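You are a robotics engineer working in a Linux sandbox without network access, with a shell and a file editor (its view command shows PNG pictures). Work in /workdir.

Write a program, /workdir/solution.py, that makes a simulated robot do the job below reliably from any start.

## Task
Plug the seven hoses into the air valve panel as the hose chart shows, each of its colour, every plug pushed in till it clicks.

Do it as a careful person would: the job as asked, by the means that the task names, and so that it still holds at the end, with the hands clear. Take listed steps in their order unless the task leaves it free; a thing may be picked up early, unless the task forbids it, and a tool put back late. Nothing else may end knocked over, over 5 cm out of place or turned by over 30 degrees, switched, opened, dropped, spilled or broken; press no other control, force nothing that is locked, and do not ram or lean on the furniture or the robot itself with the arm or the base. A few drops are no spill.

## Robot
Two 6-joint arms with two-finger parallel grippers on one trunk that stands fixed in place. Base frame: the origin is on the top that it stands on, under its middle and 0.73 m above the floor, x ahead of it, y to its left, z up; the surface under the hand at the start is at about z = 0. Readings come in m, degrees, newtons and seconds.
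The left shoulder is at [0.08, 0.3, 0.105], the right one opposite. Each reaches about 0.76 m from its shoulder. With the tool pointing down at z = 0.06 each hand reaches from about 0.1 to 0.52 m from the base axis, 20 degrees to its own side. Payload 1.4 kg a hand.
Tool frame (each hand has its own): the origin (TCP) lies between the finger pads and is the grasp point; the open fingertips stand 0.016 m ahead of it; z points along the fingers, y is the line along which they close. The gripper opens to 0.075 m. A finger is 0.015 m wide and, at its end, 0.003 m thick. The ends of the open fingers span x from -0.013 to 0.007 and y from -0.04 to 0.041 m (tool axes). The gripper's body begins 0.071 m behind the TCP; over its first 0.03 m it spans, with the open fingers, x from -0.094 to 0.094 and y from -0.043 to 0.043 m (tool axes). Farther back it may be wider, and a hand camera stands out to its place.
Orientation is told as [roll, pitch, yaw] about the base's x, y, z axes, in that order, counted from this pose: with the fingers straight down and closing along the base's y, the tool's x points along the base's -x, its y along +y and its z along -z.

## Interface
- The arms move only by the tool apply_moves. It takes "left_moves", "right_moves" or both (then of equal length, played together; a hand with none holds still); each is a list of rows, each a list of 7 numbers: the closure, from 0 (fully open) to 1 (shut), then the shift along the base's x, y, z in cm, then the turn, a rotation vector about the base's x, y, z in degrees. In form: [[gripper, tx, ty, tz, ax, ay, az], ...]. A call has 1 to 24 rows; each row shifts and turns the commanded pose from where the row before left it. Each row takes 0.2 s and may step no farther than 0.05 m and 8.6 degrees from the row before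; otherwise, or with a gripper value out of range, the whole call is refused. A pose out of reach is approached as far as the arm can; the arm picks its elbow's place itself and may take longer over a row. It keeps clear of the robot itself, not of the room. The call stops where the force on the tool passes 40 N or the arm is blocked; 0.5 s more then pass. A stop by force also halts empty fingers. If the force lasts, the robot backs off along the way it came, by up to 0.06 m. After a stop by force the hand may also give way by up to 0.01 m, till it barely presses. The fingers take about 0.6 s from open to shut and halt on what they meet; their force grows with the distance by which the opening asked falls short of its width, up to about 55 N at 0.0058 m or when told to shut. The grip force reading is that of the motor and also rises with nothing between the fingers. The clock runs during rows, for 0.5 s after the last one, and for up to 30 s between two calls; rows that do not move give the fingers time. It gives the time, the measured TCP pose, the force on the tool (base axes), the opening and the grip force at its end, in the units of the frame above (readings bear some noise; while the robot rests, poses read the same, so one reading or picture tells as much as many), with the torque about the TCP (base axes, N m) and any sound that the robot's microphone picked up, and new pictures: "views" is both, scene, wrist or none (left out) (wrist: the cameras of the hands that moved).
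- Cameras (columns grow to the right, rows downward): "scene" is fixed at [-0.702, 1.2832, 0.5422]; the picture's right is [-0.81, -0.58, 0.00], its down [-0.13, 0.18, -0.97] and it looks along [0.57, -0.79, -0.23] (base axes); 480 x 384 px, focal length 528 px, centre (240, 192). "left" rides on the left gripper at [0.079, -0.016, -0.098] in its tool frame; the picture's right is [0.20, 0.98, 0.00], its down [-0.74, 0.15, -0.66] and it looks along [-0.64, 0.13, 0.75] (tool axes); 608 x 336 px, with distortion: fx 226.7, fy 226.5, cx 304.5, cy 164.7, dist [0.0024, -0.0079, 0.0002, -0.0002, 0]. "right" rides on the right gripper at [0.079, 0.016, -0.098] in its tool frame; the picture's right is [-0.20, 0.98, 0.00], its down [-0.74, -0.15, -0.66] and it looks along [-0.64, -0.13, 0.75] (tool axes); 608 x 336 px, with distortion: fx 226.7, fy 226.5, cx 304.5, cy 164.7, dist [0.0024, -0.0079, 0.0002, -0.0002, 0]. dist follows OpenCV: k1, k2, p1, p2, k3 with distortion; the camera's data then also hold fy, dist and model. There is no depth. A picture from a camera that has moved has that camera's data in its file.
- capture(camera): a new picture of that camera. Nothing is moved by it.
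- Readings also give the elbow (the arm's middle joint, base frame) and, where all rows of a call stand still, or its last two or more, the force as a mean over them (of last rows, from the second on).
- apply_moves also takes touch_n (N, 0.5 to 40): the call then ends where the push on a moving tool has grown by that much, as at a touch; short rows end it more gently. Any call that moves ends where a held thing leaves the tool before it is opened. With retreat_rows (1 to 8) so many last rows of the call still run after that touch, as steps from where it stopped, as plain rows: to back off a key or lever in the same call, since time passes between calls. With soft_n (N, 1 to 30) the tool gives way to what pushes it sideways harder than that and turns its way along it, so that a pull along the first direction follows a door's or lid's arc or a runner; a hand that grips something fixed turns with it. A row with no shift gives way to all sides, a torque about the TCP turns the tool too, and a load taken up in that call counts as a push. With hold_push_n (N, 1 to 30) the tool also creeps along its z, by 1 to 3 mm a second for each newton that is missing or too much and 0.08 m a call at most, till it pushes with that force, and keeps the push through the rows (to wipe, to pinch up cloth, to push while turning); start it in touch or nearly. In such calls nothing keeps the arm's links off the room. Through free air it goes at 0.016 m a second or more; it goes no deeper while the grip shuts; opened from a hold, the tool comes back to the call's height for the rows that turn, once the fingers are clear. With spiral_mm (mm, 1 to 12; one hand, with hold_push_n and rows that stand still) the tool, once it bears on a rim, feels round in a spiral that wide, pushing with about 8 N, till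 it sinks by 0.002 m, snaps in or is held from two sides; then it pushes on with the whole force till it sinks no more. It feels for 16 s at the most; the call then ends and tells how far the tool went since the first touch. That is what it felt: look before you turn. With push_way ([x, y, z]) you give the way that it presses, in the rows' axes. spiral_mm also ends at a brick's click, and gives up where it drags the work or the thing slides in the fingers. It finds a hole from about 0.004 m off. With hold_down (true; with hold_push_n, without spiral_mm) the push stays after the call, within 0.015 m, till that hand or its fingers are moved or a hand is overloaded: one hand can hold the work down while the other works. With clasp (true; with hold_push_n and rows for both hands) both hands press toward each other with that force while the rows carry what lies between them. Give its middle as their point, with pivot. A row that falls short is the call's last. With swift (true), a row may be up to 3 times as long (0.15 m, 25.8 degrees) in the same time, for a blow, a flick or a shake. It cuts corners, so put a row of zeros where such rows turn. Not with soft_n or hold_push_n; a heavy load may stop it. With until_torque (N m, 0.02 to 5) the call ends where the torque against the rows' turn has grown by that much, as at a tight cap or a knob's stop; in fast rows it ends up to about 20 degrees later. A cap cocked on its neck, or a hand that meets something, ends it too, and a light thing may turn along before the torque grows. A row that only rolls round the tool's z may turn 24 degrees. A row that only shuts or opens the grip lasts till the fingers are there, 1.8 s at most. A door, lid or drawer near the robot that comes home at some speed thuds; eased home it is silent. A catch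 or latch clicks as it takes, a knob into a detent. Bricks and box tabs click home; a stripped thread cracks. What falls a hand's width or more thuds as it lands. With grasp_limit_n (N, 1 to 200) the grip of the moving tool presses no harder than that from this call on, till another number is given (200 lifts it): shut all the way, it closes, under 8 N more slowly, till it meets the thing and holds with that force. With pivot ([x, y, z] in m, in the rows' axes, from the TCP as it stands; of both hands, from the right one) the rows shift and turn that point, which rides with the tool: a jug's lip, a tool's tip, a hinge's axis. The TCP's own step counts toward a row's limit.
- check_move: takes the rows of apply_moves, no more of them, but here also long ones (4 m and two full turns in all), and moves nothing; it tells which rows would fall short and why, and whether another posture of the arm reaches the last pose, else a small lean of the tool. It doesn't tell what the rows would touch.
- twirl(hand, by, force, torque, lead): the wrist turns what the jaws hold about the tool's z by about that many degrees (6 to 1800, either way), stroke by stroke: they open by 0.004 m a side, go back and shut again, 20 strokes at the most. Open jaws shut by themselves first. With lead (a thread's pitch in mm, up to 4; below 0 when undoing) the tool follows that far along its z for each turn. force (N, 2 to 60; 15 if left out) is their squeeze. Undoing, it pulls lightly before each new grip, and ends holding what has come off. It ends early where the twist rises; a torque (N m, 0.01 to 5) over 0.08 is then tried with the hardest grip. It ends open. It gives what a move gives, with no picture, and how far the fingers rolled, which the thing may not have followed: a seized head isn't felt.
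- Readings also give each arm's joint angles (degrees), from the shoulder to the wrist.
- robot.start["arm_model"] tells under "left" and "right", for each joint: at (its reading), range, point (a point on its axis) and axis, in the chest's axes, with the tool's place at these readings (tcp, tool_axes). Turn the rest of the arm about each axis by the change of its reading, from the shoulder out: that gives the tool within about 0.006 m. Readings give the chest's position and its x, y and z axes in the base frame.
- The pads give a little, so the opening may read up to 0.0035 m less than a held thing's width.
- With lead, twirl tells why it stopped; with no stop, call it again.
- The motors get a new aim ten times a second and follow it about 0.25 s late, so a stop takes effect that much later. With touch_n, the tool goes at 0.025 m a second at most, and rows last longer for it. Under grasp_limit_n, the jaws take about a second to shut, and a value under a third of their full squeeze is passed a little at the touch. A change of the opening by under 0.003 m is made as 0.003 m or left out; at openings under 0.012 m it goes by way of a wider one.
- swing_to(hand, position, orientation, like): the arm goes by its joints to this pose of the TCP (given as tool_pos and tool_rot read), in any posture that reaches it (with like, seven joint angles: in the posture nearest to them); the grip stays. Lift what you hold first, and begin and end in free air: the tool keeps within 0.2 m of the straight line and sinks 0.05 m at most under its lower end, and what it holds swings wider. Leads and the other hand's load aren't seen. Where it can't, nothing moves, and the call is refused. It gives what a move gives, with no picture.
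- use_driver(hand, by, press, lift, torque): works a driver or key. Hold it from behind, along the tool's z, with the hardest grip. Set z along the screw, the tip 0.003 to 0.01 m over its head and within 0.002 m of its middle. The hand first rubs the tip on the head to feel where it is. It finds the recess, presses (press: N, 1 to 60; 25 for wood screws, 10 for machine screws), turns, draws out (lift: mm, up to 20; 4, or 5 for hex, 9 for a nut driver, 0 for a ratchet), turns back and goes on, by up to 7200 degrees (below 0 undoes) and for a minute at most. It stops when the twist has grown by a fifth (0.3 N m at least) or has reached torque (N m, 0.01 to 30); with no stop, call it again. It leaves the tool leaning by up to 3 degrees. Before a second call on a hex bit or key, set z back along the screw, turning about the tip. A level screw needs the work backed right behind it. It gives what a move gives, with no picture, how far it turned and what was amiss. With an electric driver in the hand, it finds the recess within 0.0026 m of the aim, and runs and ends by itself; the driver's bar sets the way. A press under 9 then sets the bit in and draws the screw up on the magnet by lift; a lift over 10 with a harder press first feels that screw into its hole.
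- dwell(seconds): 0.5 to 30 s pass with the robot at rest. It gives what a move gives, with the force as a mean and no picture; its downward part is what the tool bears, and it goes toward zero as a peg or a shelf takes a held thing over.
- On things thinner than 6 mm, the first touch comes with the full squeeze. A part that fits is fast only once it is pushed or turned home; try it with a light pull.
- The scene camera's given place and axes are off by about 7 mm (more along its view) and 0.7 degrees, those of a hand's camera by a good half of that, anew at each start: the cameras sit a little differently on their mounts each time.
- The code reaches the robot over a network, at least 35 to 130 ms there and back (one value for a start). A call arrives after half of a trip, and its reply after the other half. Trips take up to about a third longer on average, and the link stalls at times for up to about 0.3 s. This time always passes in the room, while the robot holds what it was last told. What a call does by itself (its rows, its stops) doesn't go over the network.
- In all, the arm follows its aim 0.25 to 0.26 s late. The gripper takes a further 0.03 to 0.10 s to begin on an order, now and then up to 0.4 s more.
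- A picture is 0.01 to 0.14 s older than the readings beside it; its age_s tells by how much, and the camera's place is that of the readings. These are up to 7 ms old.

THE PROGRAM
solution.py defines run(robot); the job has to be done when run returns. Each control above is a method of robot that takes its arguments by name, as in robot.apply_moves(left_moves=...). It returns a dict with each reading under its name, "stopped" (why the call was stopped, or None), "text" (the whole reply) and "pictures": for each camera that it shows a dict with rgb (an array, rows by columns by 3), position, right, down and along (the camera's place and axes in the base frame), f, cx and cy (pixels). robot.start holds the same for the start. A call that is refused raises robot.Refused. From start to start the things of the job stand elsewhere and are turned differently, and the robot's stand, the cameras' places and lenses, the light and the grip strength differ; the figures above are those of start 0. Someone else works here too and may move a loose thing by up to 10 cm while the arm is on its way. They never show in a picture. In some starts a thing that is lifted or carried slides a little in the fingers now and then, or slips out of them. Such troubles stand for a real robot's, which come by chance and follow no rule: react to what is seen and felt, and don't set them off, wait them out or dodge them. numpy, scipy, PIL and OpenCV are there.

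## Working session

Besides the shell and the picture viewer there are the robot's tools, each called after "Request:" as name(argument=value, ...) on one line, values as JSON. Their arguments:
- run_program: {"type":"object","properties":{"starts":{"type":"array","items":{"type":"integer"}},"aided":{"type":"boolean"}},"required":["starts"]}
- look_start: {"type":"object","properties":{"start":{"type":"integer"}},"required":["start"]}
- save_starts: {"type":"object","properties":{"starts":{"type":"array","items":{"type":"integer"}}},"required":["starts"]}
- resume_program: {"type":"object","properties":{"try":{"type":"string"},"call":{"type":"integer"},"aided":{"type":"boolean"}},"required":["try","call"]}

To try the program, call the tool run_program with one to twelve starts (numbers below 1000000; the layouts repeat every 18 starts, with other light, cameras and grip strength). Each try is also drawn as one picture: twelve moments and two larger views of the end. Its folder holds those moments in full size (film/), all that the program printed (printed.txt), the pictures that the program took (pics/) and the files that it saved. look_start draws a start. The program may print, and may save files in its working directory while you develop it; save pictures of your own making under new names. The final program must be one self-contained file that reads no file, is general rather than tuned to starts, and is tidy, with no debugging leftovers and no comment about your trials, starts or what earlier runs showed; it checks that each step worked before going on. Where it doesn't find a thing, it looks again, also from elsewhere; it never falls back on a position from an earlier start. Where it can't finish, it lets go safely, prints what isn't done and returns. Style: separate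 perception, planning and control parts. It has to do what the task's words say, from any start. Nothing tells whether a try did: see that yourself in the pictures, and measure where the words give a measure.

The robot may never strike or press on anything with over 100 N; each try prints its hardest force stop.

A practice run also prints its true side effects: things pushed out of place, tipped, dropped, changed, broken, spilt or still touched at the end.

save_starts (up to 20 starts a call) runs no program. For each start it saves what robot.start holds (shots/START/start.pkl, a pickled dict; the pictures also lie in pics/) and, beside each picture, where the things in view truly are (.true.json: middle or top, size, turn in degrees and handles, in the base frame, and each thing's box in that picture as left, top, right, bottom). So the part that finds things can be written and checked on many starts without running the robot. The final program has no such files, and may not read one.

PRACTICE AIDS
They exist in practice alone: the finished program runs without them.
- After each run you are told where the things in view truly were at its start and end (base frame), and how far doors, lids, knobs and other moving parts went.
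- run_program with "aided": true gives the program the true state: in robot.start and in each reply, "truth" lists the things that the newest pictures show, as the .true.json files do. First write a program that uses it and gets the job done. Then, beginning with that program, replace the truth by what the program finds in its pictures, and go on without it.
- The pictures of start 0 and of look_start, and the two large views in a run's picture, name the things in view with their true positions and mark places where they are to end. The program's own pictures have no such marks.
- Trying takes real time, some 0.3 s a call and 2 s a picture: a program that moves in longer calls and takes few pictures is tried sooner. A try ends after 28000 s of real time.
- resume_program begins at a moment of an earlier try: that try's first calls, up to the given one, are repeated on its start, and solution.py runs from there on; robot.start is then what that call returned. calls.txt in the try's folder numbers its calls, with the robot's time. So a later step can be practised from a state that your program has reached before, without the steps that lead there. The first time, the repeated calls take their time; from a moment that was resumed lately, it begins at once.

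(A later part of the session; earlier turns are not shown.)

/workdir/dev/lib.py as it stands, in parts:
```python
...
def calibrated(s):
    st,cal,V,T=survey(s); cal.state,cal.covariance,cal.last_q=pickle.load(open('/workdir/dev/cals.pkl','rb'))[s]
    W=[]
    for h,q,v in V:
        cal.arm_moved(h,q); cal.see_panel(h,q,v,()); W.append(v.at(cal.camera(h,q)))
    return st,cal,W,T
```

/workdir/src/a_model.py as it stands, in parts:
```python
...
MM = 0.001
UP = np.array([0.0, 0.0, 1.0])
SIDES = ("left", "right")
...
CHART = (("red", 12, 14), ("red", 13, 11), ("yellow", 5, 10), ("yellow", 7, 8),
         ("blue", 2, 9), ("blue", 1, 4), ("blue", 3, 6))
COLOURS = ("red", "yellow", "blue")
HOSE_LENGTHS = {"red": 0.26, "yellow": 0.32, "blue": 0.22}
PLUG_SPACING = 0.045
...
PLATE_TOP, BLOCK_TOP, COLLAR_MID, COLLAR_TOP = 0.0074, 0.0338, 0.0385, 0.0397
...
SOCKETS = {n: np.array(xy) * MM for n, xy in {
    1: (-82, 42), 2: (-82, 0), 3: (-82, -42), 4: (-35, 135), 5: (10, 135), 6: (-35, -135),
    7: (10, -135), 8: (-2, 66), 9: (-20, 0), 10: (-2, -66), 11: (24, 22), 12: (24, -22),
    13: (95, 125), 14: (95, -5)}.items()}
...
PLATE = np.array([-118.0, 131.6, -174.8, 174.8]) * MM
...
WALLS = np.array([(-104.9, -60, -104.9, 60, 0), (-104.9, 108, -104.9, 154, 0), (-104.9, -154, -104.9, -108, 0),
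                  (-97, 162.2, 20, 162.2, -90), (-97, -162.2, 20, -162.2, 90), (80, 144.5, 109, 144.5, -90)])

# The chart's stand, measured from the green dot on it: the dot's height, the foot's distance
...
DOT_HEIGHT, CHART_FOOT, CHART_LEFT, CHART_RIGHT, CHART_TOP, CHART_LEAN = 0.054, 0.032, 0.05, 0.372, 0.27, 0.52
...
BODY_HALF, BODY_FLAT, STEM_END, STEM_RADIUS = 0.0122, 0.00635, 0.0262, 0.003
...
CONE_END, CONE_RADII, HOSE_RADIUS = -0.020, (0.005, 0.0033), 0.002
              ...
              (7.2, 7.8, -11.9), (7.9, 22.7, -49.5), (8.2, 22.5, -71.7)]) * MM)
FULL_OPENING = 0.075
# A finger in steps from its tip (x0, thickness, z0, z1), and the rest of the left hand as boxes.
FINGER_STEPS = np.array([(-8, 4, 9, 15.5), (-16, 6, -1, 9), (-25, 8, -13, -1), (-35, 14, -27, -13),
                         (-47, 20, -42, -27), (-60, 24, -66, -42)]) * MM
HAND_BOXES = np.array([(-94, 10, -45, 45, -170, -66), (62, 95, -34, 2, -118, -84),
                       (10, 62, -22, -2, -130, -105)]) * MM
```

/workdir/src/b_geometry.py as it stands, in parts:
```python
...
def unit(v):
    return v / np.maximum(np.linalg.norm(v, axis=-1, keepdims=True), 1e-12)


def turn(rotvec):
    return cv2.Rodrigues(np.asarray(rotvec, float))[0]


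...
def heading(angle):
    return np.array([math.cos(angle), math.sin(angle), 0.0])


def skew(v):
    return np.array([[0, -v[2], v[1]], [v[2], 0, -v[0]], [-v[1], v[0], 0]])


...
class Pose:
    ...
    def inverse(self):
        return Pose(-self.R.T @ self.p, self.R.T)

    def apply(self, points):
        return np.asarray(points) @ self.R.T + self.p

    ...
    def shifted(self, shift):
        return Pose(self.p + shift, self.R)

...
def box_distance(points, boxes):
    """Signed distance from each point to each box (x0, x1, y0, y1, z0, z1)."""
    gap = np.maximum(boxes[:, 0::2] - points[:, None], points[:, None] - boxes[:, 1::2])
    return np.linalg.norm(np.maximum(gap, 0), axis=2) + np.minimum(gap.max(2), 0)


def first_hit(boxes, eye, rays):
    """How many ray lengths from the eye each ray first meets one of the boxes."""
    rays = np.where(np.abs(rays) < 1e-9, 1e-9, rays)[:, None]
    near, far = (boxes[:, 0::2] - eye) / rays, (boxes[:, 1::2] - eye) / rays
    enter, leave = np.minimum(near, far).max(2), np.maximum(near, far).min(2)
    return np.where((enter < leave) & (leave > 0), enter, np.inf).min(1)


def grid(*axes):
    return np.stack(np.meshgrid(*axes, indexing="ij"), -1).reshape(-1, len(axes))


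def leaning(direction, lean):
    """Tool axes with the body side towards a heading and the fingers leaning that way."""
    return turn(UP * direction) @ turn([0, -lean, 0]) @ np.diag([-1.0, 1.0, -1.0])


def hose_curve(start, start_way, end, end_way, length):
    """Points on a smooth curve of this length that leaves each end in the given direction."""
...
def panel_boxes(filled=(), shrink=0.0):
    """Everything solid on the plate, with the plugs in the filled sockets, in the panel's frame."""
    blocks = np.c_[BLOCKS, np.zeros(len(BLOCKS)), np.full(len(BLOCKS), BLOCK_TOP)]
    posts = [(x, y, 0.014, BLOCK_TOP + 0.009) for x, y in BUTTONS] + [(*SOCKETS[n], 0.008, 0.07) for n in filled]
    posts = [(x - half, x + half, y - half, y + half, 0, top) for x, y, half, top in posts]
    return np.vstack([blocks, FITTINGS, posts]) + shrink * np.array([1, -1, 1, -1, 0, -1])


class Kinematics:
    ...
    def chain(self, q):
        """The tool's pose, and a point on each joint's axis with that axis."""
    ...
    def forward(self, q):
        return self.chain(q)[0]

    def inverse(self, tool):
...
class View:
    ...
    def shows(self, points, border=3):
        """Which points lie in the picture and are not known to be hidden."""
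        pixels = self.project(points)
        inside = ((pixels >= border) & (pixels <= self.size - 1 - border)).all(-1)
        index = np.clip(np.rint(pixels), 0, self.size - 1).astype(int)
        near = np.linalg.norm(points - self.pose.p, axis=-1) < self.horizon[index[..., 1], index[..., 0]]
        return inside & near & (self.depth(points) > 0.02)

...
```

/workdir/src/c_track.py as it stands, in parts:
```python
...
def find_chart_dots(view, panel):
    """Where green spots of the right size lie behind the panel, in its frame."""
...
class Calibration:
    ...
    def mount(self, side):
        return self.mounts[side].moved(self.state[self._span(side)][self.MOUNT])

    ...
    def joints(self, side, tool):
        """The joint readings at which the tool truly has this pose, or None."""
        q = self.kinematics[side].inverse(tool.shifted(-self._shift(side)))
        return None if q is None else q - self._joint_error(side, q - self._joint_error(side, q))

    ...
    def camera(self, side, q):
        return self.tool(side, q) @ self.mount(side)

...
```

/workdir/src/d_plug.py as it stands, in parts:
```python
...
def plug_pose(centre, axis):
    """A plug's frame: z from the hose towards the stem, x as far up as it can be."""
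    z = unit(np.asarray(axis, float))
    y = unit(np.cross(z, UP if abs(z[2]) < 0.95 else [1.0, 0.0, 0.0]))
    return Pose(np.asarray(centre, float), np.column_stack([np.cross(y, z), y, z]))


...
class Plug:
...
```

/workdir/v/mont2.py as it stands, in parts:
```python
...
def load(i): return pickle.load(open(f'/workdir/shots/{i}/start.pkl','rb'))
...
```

```bash
cd /workdir; python3 - <<'E'
import re
s=open('src/a_model.py').read()
s=s.replace('''(-97, 162.2, 20, 162.2, -90), (-97, -162.2, 20, -162.2, 90), (80, 144.5, 109, 144.5, -90)])''','''(-97, 162.2, 20, 162.2, -90), (-97, -162.2, 20, -162.2, 90),
                  (80, 144.5, 109, 144.5, -90)]) * [MM, MM, MM, MM, math.pi / 180]''')
s=s.replace('''FULL_OPENING = 0.075
''','''FULL_OPENING, PICK_OPENING, FINGERTIP = 0.075, 0.03, 0.0155
# Where the pads hold a plug (tool frame), and the places on its axis for a hold by its end or middle.
PAD, END_HOLD, MIDDLE_HOLD = np.array([0.0, 0.0, 0.0105]), -0.011, -0.005
''')
s+='''# The robot's own posts on the table: x, y, radius and height.
POSTS = np.array([(0.0, 0.0, 0.055, 0.6), (0.06, 0.3, 0.05, 0.4), (0.06, -0.3, 0.05, 0.4)])
'''
open('src/a_model.py','w').write(s)
E
cat > src/e_world.py <<'E'


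# ======================================================================================
# Planning: what stands where
# ======================================================================================

def spin_frame(axis, closing):
    """A plug's axes with z along its axis and x as near to the fingers' closing line as can be."""
    z = unit(axis)
    x = unit(closing - z * (closing @ z))
    return np.column_stack([x, skew(z) @ x, z])


def holding(angle, along):
    """A plug in the tool frame, held at a place on its axis and turned from the tool's x towards its z."""
    axis = np.array([math.cos(angle), 0.0, math.sin(angle)])
    return Pose(PAD - along * axis, spin_frame(axis, np.array([0.0, 1.0, 0.0])))


def hold_angle(held):
    return (math.atan2(held.R[2, 2], held.R[0, 2]) + math.pi / 2) % (2 * math.pi) - math.pi / 2


def hold_place(held):
    return held.local(PAD)[2]


def swivelled(held, angle):
    """The held plug after it has turned between the pads to this angle."""
    pivot, R = held.apply(UP * hold_place(held)), turn([0, hold_angle(held) - angle, 0])
    return Pose(pivot + R @ (held.p - pivot), R @ held.R)


def tool_for(centre, axis, closing, held):
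    return Pose(centre, spin_frame(axis, closing)) @ held.inverse()


@functools.cache
def hand_model(side, opening):
    """The hand as boxes in the tool frame, points on them, and the room that each point needs."""
    x0, thickness, z0, z1 = FINGER_STEPS.T
    finger = np.c_[x0, 0 * x0 + 0.0075, 0 * x0 + opening / 2, thickness + opening / 2, z0, z1]

    def mirrored(boxes):
        return boxes[:, [0, 1, 3, 2, 4, 5]] * [1, 1, -1, -1, 1, 1]

    boxes = np.vstack([finger, mirrored(finger), HAND_BOXES if side == "left" else mirrored(HAND_BOXES)])
    points = np.vstack([grid(*[np.linspace(low, high, 2 + int((high - low) / 0.016)) for low, high in box.reshape(3, 2)])
                        for box in boxes])
    points = points[(box_distance(points, boxes).min(1) > -1e-6) & (points[:, 2] > -0.135)]
    return boxes, points, 0.06 * (FINGERTIP - points[:, 2])


def pair_up(plugs):
    """The pairs among plugs of one colour that lie like the two ends of one hose."""
    def misfit(a, b):
        gap = b.pose.p - a.pose.p
        return (abs(np.linalg.norm(gap) - PLUG_SPACING) / 0.03 + np.linalg.norm(a.axis - b.axis)
                + abs(gap @ (a.axis + b.axis)) / 0.1)

    def best(rest):
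        if len(rest) < 2:
            return 0.0, []
        options = [best(rest[1:])]
        for other in rest[1:]:
            if misfit(rest[0], other) < 2:
                cost, pairs = best([plug for plug in rest[1:] if plug is not other])
                options.append((cost + misfit(rest[0], other) - 2, pairs + [(rest[0], other)]))
        return min(options, key=lambda option: option[0])

    return best(list(plugs)[:10])[1]


class World:
    """The panel with its seated plugs, the chart and the loose plugs, as far as they are known."""

    def __init__(self, calibration):
        self.calibration = calibration
        self.dot, self.seated, self.plugs = None, {}, []

    def mouth(self, socket):
        return self.calibration.panel.apply(np.r_[SOCKETS[socket], COLLAR_TOP])

    def outlet(self, socket):
        """Where the hose leaves a plug that is seated in this socket."""
        return self.mouth(socket) + UP * (BODY_HALF - CONE_END)

    def loose(self, colour):
        return [plug for plug in self.plugs if plug.colour == colour]

    def pairs(self):
        return [pair for colour in COLOURS for pair in pair_up(self.loose(colour))]

    def partner(self, plug):
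        return next((b if a is plug else a for a, b in self.pairs() if plug in (a, b)), None)

    def hose_needed(self, anchor, plug_pose):
        """How much hose it takes to reach from a socket to a plug without a sharp bend."""
        chord = plug_pose.apply(UP * CONE_END) - self.outlet(anchor)
        bends = np.arccos(np.clip([unit(chord)[2], unit(chord) @ plug_pose.R[:, 2]], -1, 1))
        return np.linalg.norm(chord) + 0.018 * (bends - np.sin(bends)).sum()

    def chart_gap(self, points):
        """Distance from the chart's stand; without its dot, from wherever it may be."""
        x, y, z = self.calibration.panel.local(points).T
        front, beside = PLATE[1] + 0.005, np.abs(y + 0.01) - 0.34
        if self.dot is not None:
            front = np.maximum(front, self.dot[0] - CHART_FOOT - 0.13 * np.abs(y - self.dot[1]))
            beside = np.maximum(y - self.dot[1] - CHART_LEFT, self.dot[1] - CHART_RIGHT - y)
        ahead = (front - x) * math.cos(CHART_LEAN) + z * math.sin(CHART_LEAN)
        return np.max([ahead, beside, z - CHART_TOP], axis=0)

    def gaps(self, points):
        """Each point's distance from the nearest hard thing."""
        posts = np.linalg.norm(points[:, None, :2] - POSTS[:, :2], axis=2) - POSTS[:, 2]
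        gaps = np.min([points[:, 2], self.chart_gap(points), np.maximum(posts, points[:, 2:] - POSTS[:, 3]).min(1)], 0)
        local = self.calibration.panel.local(points)
        near = (local[:, 2] < 0.11) & (np.abs(local[:, :2]) < (0.18, 0.22)).all(1)
        boxes = np.vstack([panel_boxes(tuple(self.seated)), np.r_[PLATE, 0, PLATE_TOP]])
        gaps[near] = np.minimum(gaps[near], box_distance(local[near], boxes).min(1, initial=1.0))
        return gaps

    def clearance(self, side, tool, opening):
        _, points, room = hand_model(side, opening)
        return (self.gaps(tool.apply(points)) - room).min()

    def soft_things(self, without=None):
        """Points on the hoses and loose plugs, each with what it costs to touch it."""
        things = [(np.zeros((0, 3)), 0.0)]
        for colour, a, b in CHART:
            if a in self.seated and b in self.seated:
                things.append((hose_curve(self.outlet(a), UP, self.outlet(b), UP, HOSE_LENGTHS[colour]), 0.1))
        for a, b in self.pairs():
            if without not in (a, b):
                things.append((hose_curve(a.rear, -a.axis, b.rear, -b.axis, HOSE_LENGTHS[a.colour]), 0.5))
        things += [(plug.pose.apply(np.outer(np.linspace(CONE_END, STEM_END, 6), UP)), 1.0)
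                   for plug in self.plugs if plug is not without]
        return things


class SoftThings:
    """Tells how badly a hand would brush against things that give way."""

    def __init__(self, things):
        self.points = np.vstack([points for points, _ in things])
        self.weights = np.concatenate([np.full(len(points), weight) for points, weight in things])

    def cost(self, side, tool, opening, margin=0.01):
        local = tool.local(self.points)
        near = (np.abs(local - [0, 0, -0.08]) < np.add((0.1, 0.065, 0.1), margin)).all(1)
        gaps = box_distance(local[near], hand_model(side, opening)[0]).min(1, initial=1.0)
        return float(np.clip(1 - gaps / margin, 0, 1) @ self.weights[near])
E
cat > src/f_plan.py <<'E'


# ======================================================================================
# Planning: ways, viewpoints, grasps and insertions
# ======================================================================================

def joint_line(start, end, step=7.0):
    """Joint readings on the straight way to the end, without the start."""
    count = math.ceil(np.abs(end - start).max() / step)
    return [start + (end - start) * k / count for k in range(1, count + 1)]


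def raised(kinematics, q, level):
    """Joint readings with the tool lifted to a level, leaning and drawing in where it has to."""
    tool = kinematics.forward(q)
    if tool.p[2] > level - 0.01:
        return q
    out = heading(-kinematics.sign * math.radians(q[0]))
    for lean, inward in sorted(grid(np.arange(0, 0.9, 0.15), np.arange(0, 0.2, 0.025)).tolist(),
                               key=lambda option: option[0] + 12 * option[1]):
        lifted = kinematics.inverse(Pose(np.r_[tool.p[:2], level] - inward * out,
                                         turn(np.cross(out, UP) * lean) @ tool.R))
        if lifted is not None and kinematics.margin(lifted) > 1:
            return lifted
    return q


def plan_route(world, soft, side, start, end, opening, held=None, leash=None):
    """The joint path that lifts, crosses and lowers the hand with the least risk, or None.

    leash is the socket and the length of a hose whose other plug is held.
    """
    calibration, options = world.calibration, []
    kinematics = calibration.kinematics[side]
    for level in (0.0, 0.075, 0.1, 0.13, 0.17, 0.21, 0.26):
        stops = [start, raised(kinematics, start, level), raised(kinematics, end, level), end]
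        if options and stops[1] is start and stops[2] is end:
            continue
        path = [q for a, b in zip(stops, stops[1:]) for q in joint_line(a, b)] or [end]
        checked = [q for a, b in zip(stops, stops[1:]) for q in joint_line(a, b, 4.0)][:-1]
        cost, least = 0.03 * len(checked), 1.0
        for q in checked:
            tool = calibration.tool(side, q)
            gap = world.clearance(side, tool, opening)
            if held is not None:
                gap = min(gap, world.gaps((tool @ held).apply([UP * STEM_END]))[0] - 0.004)
            if leash is not None:
                cost += max(0.0, world.hose_needed(leash[0], tool @ held) + 0.02 - leash[1]) / 0.015
            cost += 3 * max(0.0, 1 - gap / 0.02) ** 2 + 0.3 * soft.cost(side, tool, opening, 0.02)
            least = min(least, gap)
        options.append((cost if least > -0.004 else np.inf, path))
    cost, path = min(options, key=lambda option: option[0])
    return path if cost < np.inf else None


class Viewpoints:
    """Poses of one hand from which to look, and the choice of the next one."""

    def __init__(self, world, side, lens):
        """lens is a view from this hand, with the open fingers cut out."""
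        self.world, self.side = world, side
        self.lens, self.tools, joints = lens.at(Pose(np.zeros(3), np.eye(3))), [], []
        kinematics = world.calibration.kinematics[side]
        for swing, reach, z, roll, lean in grid(np.radians(np.arange(-96, 97, 12)), np.arange(0.15, 0.5, 0.055),
                                                (0.11, 0.15, 0.21), np.radians((-90, -45, 0, 45, 90)), (0.0, 0.45)):
            R = leaning(swing, lean) @ turn(UP * roll)
            tool = Pose(np.r_[kinematics.base[:2], z] + reach * heading(swing), R)
            q = kinematics.inverse(tool)
            if q is not None and kinematics.margin(q) > 0:
                self.tools.append(tool)
                joints.append(q)
        cameras = [tool @ world.calibration.mount(side) for tool in self.tools]
        self.joints, self.eyes = np.array(joints), np.array([camera.p for camera in cameras])
        self.axes = np.array([camera.R for camera in cameras])

    def sight(self, points):
        """For each pose and point: whether it is in the picture, and the ray to it."""
        rays = points - self.eyes[:, None]
        return self.lens.shows(rays @ self.axes, border=20), rays

    def best(self, gains, q, soft):
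        """The best worth and pose among those that are free, given what each would show."""
        worth = gains / (1 + np.abs(self.joints - q)[:, :5].max(1) / 120 + np.abs(self.joints - q)[:, 5] / 300)
        best = (0.0, None)
        for k in np.argsort(-worth)[:400]:
            tool = self.tools[k]
            if worth[k] <= best[0]:
                break
            if (self.world.calibration.margin(self.side, tool) > 3
                    and self.world.clearance(self.side, tool, FULL_OPENING) > 0.02):
                value = worth[k] / (1 + 4 * soft.cost(self.side, tool, FULL_OPENING, 0.02))
                best = max(best, (value, tool), key=lambda option: option[0])
        return best

    def to_cover(self, points, weights, q, soft):
        """The pose that shows the most of these places on the table."""
        shown, rays = self.sight(points)
        steep = np.linalg.norm(rays, axis=2) < np.minimum(0.36, -2.0 * rays[..., 2])
        return self.best((shown & steep) @ weights, q, soft)

    def to_inspect(self, points, views, q, soft):
        """The pose that shows these points from near by and from a new side."""
        shown, rays = self.sight(points)
        gains = shown * np.minimum(1, 0.2 / np.linalg.norm(rays, axis=2)) ** 2
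        for view in views:
            parallax = np.linalg.norm(unit(rays) - unit(points - view.pose.p), axis=2)
            gains *= np.where(view.shows(points), np.minimum(1, parallax / 0.8), 1)
        panel, boxes = self.world.calibration.panel, panel_boxes(tuple(self.world.seated))
        for k in np.nonzero(gains.any(1))[0]:
            gains[k] *= first_hit(boxes, panel.local(self.eyes[k]), rays[k] @ panel.R) > 0.98
        return self.best(gains.sum(1), q, soft)


@dataclass
class Grasp:
    """A way to take a plug: with which hand, along which line, and how it then lies in the tool."""
    side: str
    plug: Plug
    closing: np.ndarray
    held: Pose

    @property
    def tool(self):
        return tool_for(self.plug.pose.p, self.plug.axis, self.closing, self.held)


@dataclass
class Insertion:
    socket: int
    closing: np.ndarray

    def tool(self, world, held, height=BODY_HALF - STEM_END):
        """The tool's pose with the plug's tip this high over the socket's mouth."""
        return tool_for(world.mouth(self.socket) + UP * (height + STEM_END), -UP, self.closing, held)


@dataclass
class Swivel:
    """A push against a block's wall that turns the plug between the pads until it points down."""
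    spot: np.ndarray
    inward: np.ndarray
    sense: int
    slope: float
    angle: float

    TIP_HEIGHT = 0.012

    def pose(self, world, held, share, gap=0.0):
        """The tool's pose, the plug in the tool and its tip when this share of the turn is done."""
        panel = world.calibration.panel
        inward, slope = panel.R @ self.inward, self.slope + share * (math.pi / 2 - self.slope)
        sin, cos = math.sin(slope), math.cos(slope)
        off = max(STEM_RADIUS * sin, 0.0068 * sin - (STEM_END - BODY_HALF) * cos) + gap
        tip = panel.apply(self.spot) - inward * off + UP * (self.TIP_HEIGHT + STEM_RADIUS * cos)
        held, axis = swivelled(held, (1 - share) * hold_angle(held) + share * self.angle), inward * cos - UP * sin
        return tool_for(tip - STEM_END * axis, axis, self.sense * skew(UP) @ inward, held), held, tip


class Planner:
    """Chooses how to bring a plug of one hose into one of the given sockets.

    anchor is the socket that already holds the hose's other plug, if any. Each choice comes with a
    cost; daring adds chance to the costs, so that a new try differs from one that failed.
    """

    ANGLES = np.radians(np.arange(55, 116, 5))
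    SPOTS = [(np.r_[a + (b - a) * t, 0.0], heading(wall[4])) for wall in WALLS for a, b in [(wall[:2], wall[2:4])]
             for t in np.linspace(0, 1, 2 + int(np.linalg.norm(b - a) / 0.025))]

    def __init__(self, world, colour, sockets, anchor, daring=0.0):
        self.world, self.sockets, self.anchor, self.length = world, sockets, anchor, HOSE_LENGTHS[colour]
        self.random, self.daring = np.random.default_rng(int(1000 * daring)), daring
        self.soft = SoftThings(world.soft_things())

    def pose_cost(self, side, tool, opening, soft, squeeze=0.0):
        margin = self.world.calibration.margin(side, tool)
        if margin < 3:
            return np.inf
        clearance = self.world.clearance(side, tool, opening) + squeeze
        if clearance < 0:
            return np.inf
        return (max(0.0, 1 - margin / 12) + max(0.0, 1 - clearance / 0.005) + soft.cost(side, tool, opening)
                + self.daring * self.random.random())

    def landing_cost(self, place):
        """How hard it would be to take the hose's other plug if it came to hang at this place."""
        posts = [self.world.mouth(n) for n in self.world.seated]
        crowding = sum(max(0.0, 1 - np.linalg.norm((place - post)[:2]) / 0.06) for post in posts)
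        on_panel = box_distance(self.world.calibration.panel.local([place]), np.r_[PLATE, -1, 1][None])[0, 0]
        return 2 * crowding + np.clip(0.5 - 20 * on_panel, 0, 1) + (self.world.chart_gap(place[None])[0] < 0.05)

    def insertions(self, side, held):
        """All ways to push this held plug home, with their costs."""
        options, kinematics = [], self.world.calibration.kinematics[side]
        for (rank, socket), angle in itertools.product(enumerate(self.sockets), np.radians(np.arange(0, 360, 15))):
            insertion = Insertion(socket, heading(angle))
            tool = insertion.tool(self.world, held)
            if self.world.calibration.margin(side, tool.shifted(0.03 * UP)) < 2:
                continue
            cost = self.pose_cost(side, tool, 0.025, self.soft)
            if cost < np.inf:
                _, at, axes = kinematics.chain(kinematics.inverse(tool))
                levers = np.cross(axes[3:], self.world.mouth(socket) - at[3:])[:, 2]
                options.append((cost + 1.5 * rank + (np.linalg.norm(levers) / 0.07) ** 2, insertion))
        return options

    @functools.cache
    def insertion_cost(self, side, degrees):
        if not 50 <= degrees <= 120:
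            return np.inf
        return min((cost for cost, _ in self.insertions(side, holding(math.radians(degrees), END_HOLD))),
                   default=np.inf)

    def insertion(self, side, held, q, aside):
        """The best insertion from these joint readings; the other plug hangs on that side of the tool."""
        def total(option):
            cost, insertion = option
            place = self.world.mouth(insertion.socket) + 0.055 * aside * insertion.closing
            roll = self.world.calibration.kinematics[side].inverse(insertion.tool(self.world, held))[5]
            return cost + abs(aside) * self.landing_cost(place) + (abs(roll - q[5]) / 150) ** 2

        return min(self.insertions(side, held), key=total, default=(np.inf, None))

    @functools.cache
    def wall_cost(self, side, spot, sense, slope, degrees):
        """The cost of standing at a wall with the plug at this slope and at this angle in the tool."""
        swivel = Swivel(*self.SPOTS[spot], sense, math.radians(slope), 0.0)
        tool, held, _ = swivel.pose(self.world, holding(math.radians(degrees), END_HOLD), 0.0)
        if self.anchor is not None and self.world.hose_needed(self.anchor, tool @ held) > self.length - 0.025:
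            return np.inf
        if self.world.calibration.margin(side, tool.shifted(0.03 * UP)) < 2:
            return np.inf
        return self.pose_cost(side, tool, 0.013, self.soft) + 0.5 * max(0.0, 0.9 + tool.R[2, 2]) / 0.1

    def swivels(self, side, degrees):
        """All ways to stand a plug upright that lies at this angle in the tool; costs include the insertion."""
        options, sense = [], 1 if degrees > 85 else -1
        goal = self.world.mouth(self.sockets[0])
        for spot, slope in itertools.product(range(len(self.SPOTS)), (25, 40, 55)):
            start = self.wall_cost(side, spot, sense, slope, degrees)
            start += 3 * np.linalg.norm(self.world.calibration.panel.apply(self.SPOTS[spot][0]) - goal)
            for end in range(60, 111, 10):
                if start < np.inf and sense * (degrees - end) >= 15:
                    cost = start + self.insertion_cost(side, end) + 1.0
                    if cost < np.inf:
                        options.append((cost + self.wall_cost(side, spot, sense, 90, end),
                                        Swivel(*self.SPOTS[spot], sense, math.radians(slope), math.radians(end))))
        return [option for option in options if option[0] < np.inf]

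    def swivel(self, side, held, q):
        """The best swivel from these joint readings, with its cost."""
        calibration = self.world.calibration

        def total(option):
            start = calibration.kinematics[side].inverse(option[1].pose(self.world, held, 0.0)[0])
            return np.inf if start is None else option[0] + (np.abs(start - q).max() / 150) ** 2

        for cost, swivel in sorted(self.swivels(side, 5 * round(math.degrees(hold_angle(held)) / 5)), key=total):
            tools = [swivel.pose(self.world, held, share)[0] for share in np.linspace(0, 1, 6)]
            if all(calibration.margin(side, tool) > 1 and self.world.clearance(side, tool, 0.013) > -0.001
                   for tool in tools):
                return cost, swivel
        return np.inf, None

    @functools.cache
    def ending_cost(self, side, degrees):
        return min([self.insertion_cost(side, degrees)] + [cost for cost, _ in self.swivels(side, degrees)])

    def grasps(self, plug):
        """All ways to take the plug, with their costs."""
        things, options = self.world.soft_things(plug), []
        if self.anchor is not None:
            things.append((hose_curve(self.world.outlet(self.anchor), UP, plug.rear, -plug.axis, self.length), 0.15))
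        soft = SoftThings(things)
        for degrees, spin in itertools.product(range(-30, 211, 10), np.radians(np.arange(0, 360, 10))):
            closing = plug.pose.R @ heading(spin)
            for along in (END_HOLD, MIDDLE_HOLD) if 60 <= degrees <= 110 else (END_HOLD,):
                held = holding(math.radians(degrees), along)
                tool = tool_for(plug.pose.p, plug.axis, closing, held)
                if tool.R[2, 2] > -0.7:
                    continue
                for side in SIDES:
                    cost = self.pose_cost(side, tool, PICK_OPENING, soft, 0.0055)
                    above = tool.shifted(0.04 * approach_way(plug, tool))
                    if cost < np.inf:
                        cost += 0.5 * self.pose_cost(side, above, PICK_OPENING, soft) + 0.5 * abs(closing[2])
                        options.append((cost + 0.5 * (along == END_HOLD), degrees, Grasp(side, plug, closing, held)))
        return options

    def grasp(self, plugs, extra):
        """The best grasp on any of the plugs; extra(grasp) is what else counts against it."""
        best = (np.inf, None)
        options = [(cost + extra(grasp), degrees, grasp) for plug in plugs for cost, degrees, grasp in self.grasps(plug)]
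        for cost, degrees, grasp in sorted(options, key=lambda option: option[0]):
            if cost < best[0]:
                direct = hold_place(grasp.held) > END_HOLD + MM
                rest = (self.insertion_cost if direct else self.ending_cost)(grasp.side, degrees)
                best = min(best, (cost + rest, grasp), key=lambda option: option[0])
        return best


def approach_way(plug, tool):
    """The direction from which the open fingers come to a plug."""
    return UP if abs(plug.axis[2]) < 0.4 else unit(UP - 2 * tool.R[:, 2])
E
cat > dev/t10.py <<'E'
exec(open('dev/lib.py').read())
PL=pickle.load(open('dev/plugs.pkl','rb'))
D=math.degrees
for s in map(int,sys.argv[1:]):
    st,cal,W,T=calibrated(s); w=World(cal)
    dots=[d for v in W for d in find_chart_dots(v,cal.panel)]
    w.dot=np.median(dots,0) if dots else None
    w.plugs=[Plug(c,Pose(p,R)) for c,p,R in PL[s]]
    print('==',s,len(dots),w.dot,np.std(dots,0),len(w.plugs),len(w.pairs()))
    for colour,a,b in CHART:
        t=time.time(); P=Planner(w,colour,(a,b),None)
        goal=w.mouth(a)
        cost,g=P.grasp(w.loose(colour),lambda g:3*np.linalg.norm(g.plug.pose.p-goal))
        if g is None: print('   ',colour,a,'NONE',[p.pose.p.round(2) for p in w.loose(colour)]); continue
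        q=cal.joints(g.side,g.tool); c2,sw=P.swivel(g.side,g.held,q)
        o=w.partner(g.plug)
        if sw is None: print('   ',colour,a,'NOSWIVEL'); continue
        tool,held,tip=sw.pose(w,g.held,1.0); c3,ins=P.insertion(g.side,held,cal.joints(g.side,tool),0 if o is None else np.sign(g.closing@(o.pose.p-g.plug.pose.p)))
        print('   ',colour,a,'%.1f'%cost,g.side,g.plug.pose.p[:2],'phi %.0f cz %.2f'%(D(hold_angle(g.held)),g.closing[2]),'| wall',(sw.spot[:2]*1000).round(),sw.sense,'%.0f>%.0f'%(D(sw.slope),D(sw.angle)),'| ins',ins.socket,'%.1f'%c3,'h %.0f'%(D(math.atan2(ins.closing[1],ins.closing[0]))-90),'%.1fs'%(time.time()-t))
        w.plugs=[p for p in w.plugs if p not in (g.plug,o)]; w.seated[a]=w.seated[b]=colour
E
python3 dev/t10.py 2 0 10 16
```

```text
== 2 5 [0.24 0.09 0.05] [0. 0. 0.] 13 6
    red 12 2.8 left [0.42 0.27] phi 170 cz -0.03 | wall [ 80. 144.] 1 25>80 | ins 12 0.0 h -90 0.9s
    red 13 2.3 left [0.54 0.2 ] phi 0 cz -0.12 | wall [ 80. 144.] -1 25>80 | ins 13 0.0 h 45 0.8s
    yellow 5 2.1 left [0.32 0.25] phi 170 cz -0.03 | wall [ -3. 162.] 1 25>80 | ins 5 0.0 h -120 1.4s
    yellow 7 2.1 right [ 0.44 -0.26] phi 170 cz -0.01 | wall [  20. -162.] 1 25>80 | ins 7 0.0 h -225 0.8s
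    blue 2 2.6 left [0.19 0.16] phi 160 cz -0.08 | wall [-74. 162.] 1 25>80 | ins 2 0.0 h -90 2.1s
    blue 1 2.7 right [ 0.3  -0.26] phi 160 cz 0.01 | wall [ -50. -162.] 1 25>80 | ins 1 0.2 h -240 1.1s
    blue 3 2.9 right [ 0.25 -0.24] phi 170 cz 0.03 | wall [ -74. -162.] 1 25>90 | ins 3 1.7 h 90 1.0s
== 0 9 [0.19 0.1  0.05] [0.01 0.   0.  ] 14 7
    red 12 3.9 left [0.44 0.2 ] phi 170 cz 0.02 | wall [ -3. 162.] 1 25>60 | ins 12 0.8 h -105 0.7s
    red 13 2.5 left [0.5  0.21] phi 170 cz -0.03 | wall [ 20. 162.] 1 25>70 | ins 13 0.4 h -15 0.5s
    yellow 5 2.2 left [0.32 0.16] phi 170 cz 0.06 | wall [ -3. 162.] 1 25>80 | ins 5 0.1 h 15 1.7s
    yellow 7 2.1 right [ 0.42 -0.35] phi 0 cz 0.03 | wall [  20. -162.] -1 25>80 | ins 7 0.0 h -45 1.1s
    blue 2 2.3 left [0.15 0.03] phi 160 cz 0.02 | wall [-105.   36.] 1 25>80 | ins 2 0.0 h -75 2.0s
    blue 1 2.4 right [ 0.19 -0.24] phi 170 cz 0.01 | wall [-105.   60.] 1 25>80 | ins 1 0.0 h 90 1.5s
    blue 3 2.8 right [ 0.32 -0.32] phi 170 cz -0.03 | wall [ -74. -162.] 1 25>90 | ins 3 0.5 h -60 1.3s
== 10 4 [0.19 0.04 0.05] [0. 0. 0.] 13 6
    red 12 3.0 right [ 0.4 -0. ] phi 0 cz -0.08 | wall [ 80. 144.] -1 25>80 | ins 12 0.0 h 60 0.8s
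    red 13 NONE [array([ 0.59, -0.06,  0.01])]
    yellow 5 2.1 right [ 0.35 -0.03] phi 0 cz -0.07 | wall [ 20. 162.] -1 25>80 | ins 5 0.0 h 15 0.9s
    yellow 7 2.0 right [ 0.39 -0.51] phi 0 cz 0.03 | wall [  20. -162.] -1 25>80 | ins 7 0.0 h -15 0.7s
    blue 2 2.7 right [ 0.18 -0.11] phi 0 cz -0.07 | wall [-97. 162.] -1 25>80 | ins 2 0.0 h 75 1.5s
    blue 1 2.8 right [ 0.22 -0.5 ] phi 0 cz -0.08 | wall [ -97. -162.] -1 25>80 | ins 1 1.3 h -90 1.0s
    blue 3 2.9 right [ 0.26 -0.52] phi 0 cz 0.04 | wall [ -97. -162.] -1 25>90 | ins 3 1.7 h 90 0.9s
== 16 3 [0.22 0.11 0.05] [0. 0. 0.] 13 6
    red 12 2.9 left [0.36 0.55] phi 0 cz 0.06 | wall [ 80. 144.] -1 25>80 | ins 12 0.0 h 60 0.7s
    red 13 2.5 left [0.47 0.52] phi 0 cz -0.18 | wall [109. 144.] -1 25>80 | ins 13 0.0 h 75 0.5s
    yellow 5 2.1 left [0.28 0.55] phi 0 cz 0.03 | wall [ -3. 162.] -1 25>80 | ins 5 0.0 h 30 0.8s
    yellow 7 2.2 left [ 0.34 -0.  ] phi 0 cz -0.06 | wall [ -27. -162.] -1 25>80 | ins 7 0.0 h -75 0.7s
    blue 2 2.7 left [0.26 0.05] phi 0 cz -0.01 | wall [ -74. -162.] -1 25>80 | ins 2 0.0 h 60 1.8s
    blue 1 2.7 left [0.12 0.49] phi 0 cz 0.06 | wall [-97. 162.] -1 25>80 | ins 1 0.2 h 90 1.4s
    blue 3 2.6 left [0.2  0.04] phi 0 cz -0.08 | wall [ -97. -162.] -1 25>80 | ins 3 0.1 h -90 1.1s
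```

```bash
cd /workdir; grep -v truth runs/017_start2/dev.txt | cut -c1-130 | head -34; cat runs/016_start2/dev.txt | cut -c1-170 | head -40; cat dev/x10.py
```

```text
[53] above (1.5, 0) t 60.1 tip [2.05 0.1  1.6 ] axis [ 0.  0. -1.] F [-0.07, -0.17, 0.86] [0.03, 0.01, -0.01] w 0.0117
[54]   h 0 f 0 t 61.3 tip [ 1.27 -0.26 -0.98] axis [-0.01  0.   -1.  ] F [-0.47, -0.11, 0.88] [0.05, 0.01, -0.01] w 0.0117
[55]   h -0.002 f 0 t 62.5 tip [ 1.27 -0.27 -1.09] axis [-0.01  0.   -1.  ] F [0.0, -0.46, 1.0] [0.07, 0.0, -0.04] w 0.0117
[56]   h -0.004 f 0.5 t 63.6 tip [ 0.15  0.87 -3.2 ] axis [-0.01  0.01 -1.  ] F [0.06, -1.06, 3.08] [0.03, 0.01, -0.03] w 0.0117
[57] panel left 291 [372.27  20.29  -2.46]
[57]    seen t 63.6 tip [-0.28  0.07 -2.5 ] axis [-0.01  0.   -1.  ] F [0.06, -1.06, 3.08] [0.03, 0.01, -0.03] w 0.0117
[60] above (0, 1.5) t 67.3 tip [0.53 1.97 1.25] axis [-0.  0. -1.] F [2.29, -2.32, 0.65] [0.03, 0.01, -0.03] w 0.0117
[61]   h 0 f 0 t 68.5 tip [-1.68  1.14  0.65] axis [-0.  0. -1.] F [2.34, -2.0, 0.85] [0.05, 0.03, -0.03] w 0.0117
[62]   h -0.002 f 0 t 69.7 tip [-1.62  1.18  0.51] axis [ 0. -0. -1.] F [2.33, -1.93, 2.34] [0.06, -0.01, 0.0] w 0.0117
[63]   h -0.004 f 0.5 t 70.8 tip [-1.52  1.28  0.31] axis [ 0. -0. -1.] F [1.37, -0.7, 5.0] [0.03, 0.0, 0.02] w 0.0117
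[64] panel left 295 [372.24  20.3   -2.4 ]
[64]    seen t 70.8 tip [-0.49  2.27  0.07] axis [ 0. -0. -1.] F [1.37, -0.7, 5.0] [0.03, 0.0, 0.02] w 0.0117
[67] above (1, 0) t 74.5 tip [ 2.42 -2.07  1.88] axis [ 0. -0. -1.] F [-2.27, 2.33, -1.46] [0.02, 0.01, -0.01] w 0.0117
[68]   h 0 f 0 t 75.7 tip [3.13 0.09 0.09] axis [ 0. -0. -1.] F [1.06, -1.78, 1.53] [0.06, 0.0, 0.04] w 0.0117
[69]   h -0.002 f 0 t 76.9 tip [ 3.13  0.09 -0.01] axis [ 0. -0. -1.] F [1.31, -1.86, 3.63] [0.04, -0.03, -0.01] w 0.0117
[70]   h -0.004 f 0.5 t 78.1 tip [ 3.05  0.12 -0.33] axis [ 0. -0. -1.] F [0.91, -1.26, 5.99] [0.03, -0.04, 0.01] w 0.0117
[71] panel left 299 [372.23  20.29  -2.34]
[71]    seen t 78.1 tip [ 2.08 -0.73  0.  ] axis [ 0. -0. -1.] F [0.91, -1.26, 5.99] [0.03, -0.04, 0.01] w 0.0117
[74] above (0, -1) t 81.7 tip [ 2.1  -2.74  2.6 ] axis [ 0.01 -0.01 -1.  ] F [1.14, -1.76, 0.93] [0.06, 0.02, 0.06] w 0.0117
[75]   h 0 f 0 t 82.9 tip [ 1.03 -2.13  0.37] axis [ 0.   -0.01 -1.  ] F [1.79, -2.18, 2.87] [0.07, 0.01, 0.01] w 0.0117
[76]   h -0.002 f 0 t 84.1 tip [ 0.95 -2.08  0.15] axis [ 0. -0. -1.] F [0.77, -1.41, 4.28] [0.05, -0.04, 0.02] w 0.0117
[77]   h -0.004 f 0.5 t 85.3 tip [ 0.93 -2.12 -0.04] axis [ 0.   -0.01 -1.  ] F [1.22, -1.28, 7.78] [0.04, 0.0, 0.0] w 0.0117
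[78] panel left 293 [372.25  20.25  -2.39]
[78]    seen t 85.3 tip [ 0.74 -2.06  0.05] axis [ 0.   -0.01 -1.  ] F [1.22, -1.28, 7.78] [0.04, 0.0, 0.0] w 0.0117
[81] above (-0.7, 0) t 88.9 tip [ 0.51 -0.29  1.12] axis [ 0. -0. -1.] F [0.92, -1.83, 0.6] [0.02, 0.04, 0.01] w 0.0117
[82]   h 0 f 0 t 90.1 tip [-0.91 -0.74  0.6 ] axis [ 0. -0. -1.] F [1.67, -1.89, 0.64] [0.06, 0.05, 0.0] w 0.0117
[83]   h -0.002 f 0 t 91.3 tip [-1.27 -0.57 -1.2 ] axis [ 0.  0. -1.] F [0.73, -1.22, 1.27] [0.05, 0.01, 0.02] w 0.0117
[84]   h -0.004 f 0.5 t 92.4 tip [-0.56  0.26 -2.1 ] axis [ 0.  0. -1.] F [0.72, -1.06, 2.97] [0.06, -0.01, 0.02] w 0.0117
[85] panel left 292 [372.25  20.26  -2.41]
[85]    seen t 92.4 tip [-0.39  0.13 -2.29] axis [ 0.  0. -1.] F [0.72, -1.06, 2.97] [0.06, -0.01, 0.02] w 0.0117
[88] above (0, 0) t 96.1 tip [-0.27  0.26 -1.01] axis [ 0.  0. -1.] F [1.55, -1.83, 0.62] [0.07, 0.02, 0.03] w 0.0117
[89]   h 0 f 0 t 97.4 tip [-1.56  1.31  0.13] axis [-0.01  0.   -1.  ] F [-0.95, 0.61, -1.42] [-0.03, -0.06, -0.02] w 0.0117
[90]   h -0.002 f 0 t 98.6 tip [-0.75 -0.04 -1.56] axis [-0. -0. -1.] F [-0.06, -0.49, 0.41] [0.06, -0.03, -0.06] w 0.0117
[91]   h -0.004 f 0.5 t 99.8 tip [-0.47 -0.17 -2.04] axis [-0. -0. -1.] F [0.5, -0.54, 1.84] [0.03, 0.0, -0.03] w 0.0117
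[52] down t 58.9 tip [ 0.53 -0.5  -1.03] axis [ 0.01  0.   -1.  ] F [1.16, -0.42, 1.18] [0.01, 0.01, -0.04] w 0.0117
   [53] > the left tool went since the first touch: [-0.0004, -0.0001, 0.0]
[53] spiral t 76.5 tip [ 1.77  0.84 -4.63] axis [ 0.02 -0.   -1.  ] F [-0.43, 0.93, 9.0] [0.06, 0.06, 0.06] w 0.0117
      truth [0.281, 0.062, 0.062] tilt 1 in tool [ 5.41 -0.45 23.27] lean 11.0 F [-0.43, 0.93, 9.0] w 0.0117 55.8
[55] still t 77.8 tip [ 1.8   0.79 -4.73] axis [ 0.02 -0.01 -1.  ] F [-1.11, -0.27, 7.07] [0.04, 0.01, 0.03] w 0.0117
== checkpoint c2 call 55
[57] lgo left err mm [-1.14  1.77 -8.25] dq [-0.12  0.12  1.74 -1.01 -0.02  0.28] F [-1.9  2.  -2.9] w 0.0246
      truth [0.22, 0.027, 0.006] tilt 90 in tool [ 68.19 -57.58 124.16] lean 9.7 F [-1.81, 1.57, -1.19] w 0.0246 0.1
[('blue hose plug', array([0.22, 0.01, 0.01]), 90), ('blue hose plug', array([0.22, 0.03, 0.01]), 90), ('blue hose plug', array([ 0.21, -0.23,  0.01]), 90)]
== checkpoint d call 58
N0=51
def main(robot):
    cal,arms,held=restore(robot,'015_start2/ck_c.pkl'); L,R=arms['left'],arms['right']
    n=1; b=heading(math.radians(-25))
    def S(): return cal.panel.apply(np.r_[SOCKETS[n],COLLAR_TOP])
    def at(h):
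        P=Pose(S()+UP*(h+STEM_END),np.column_stack([-b,np.cross(-UP,-b),-UP])); return P@held.inverse()
    def tip(): return (L.tool@held).apply(UP*STEM_END)
    def say(t): log('[%d]'%robot.n,t,'t',L.reply['time_s'],'tip',(tip()-S())*1000,'axis',(L.tool@held).R[:,2],'F',L.reply.get('left_mean force',L.force),L.reply['left_moment'],'w',L.width)
    L.move([at(-0.002)]); say('down')
    L.send(L.still(5),hold_push_n=25,spiral_mm=3,push_way=[0,0,-1]); say('spiral'); L.look(); tplug(L,'blue')
    L.goal=L.q; L.lead=L.lead*0
    L.send(L.still(3)); say('still')
    checkpoint(robot,'c2',(cal,arms,held))
    L.grip(0.025); lgo(L,L.tool.shifted(UP*0.07)); L.look(); tplug(L,'blue'); log(truth(L)[:3])
    checkpoint(robot,'d',(cal,arms,held))
```

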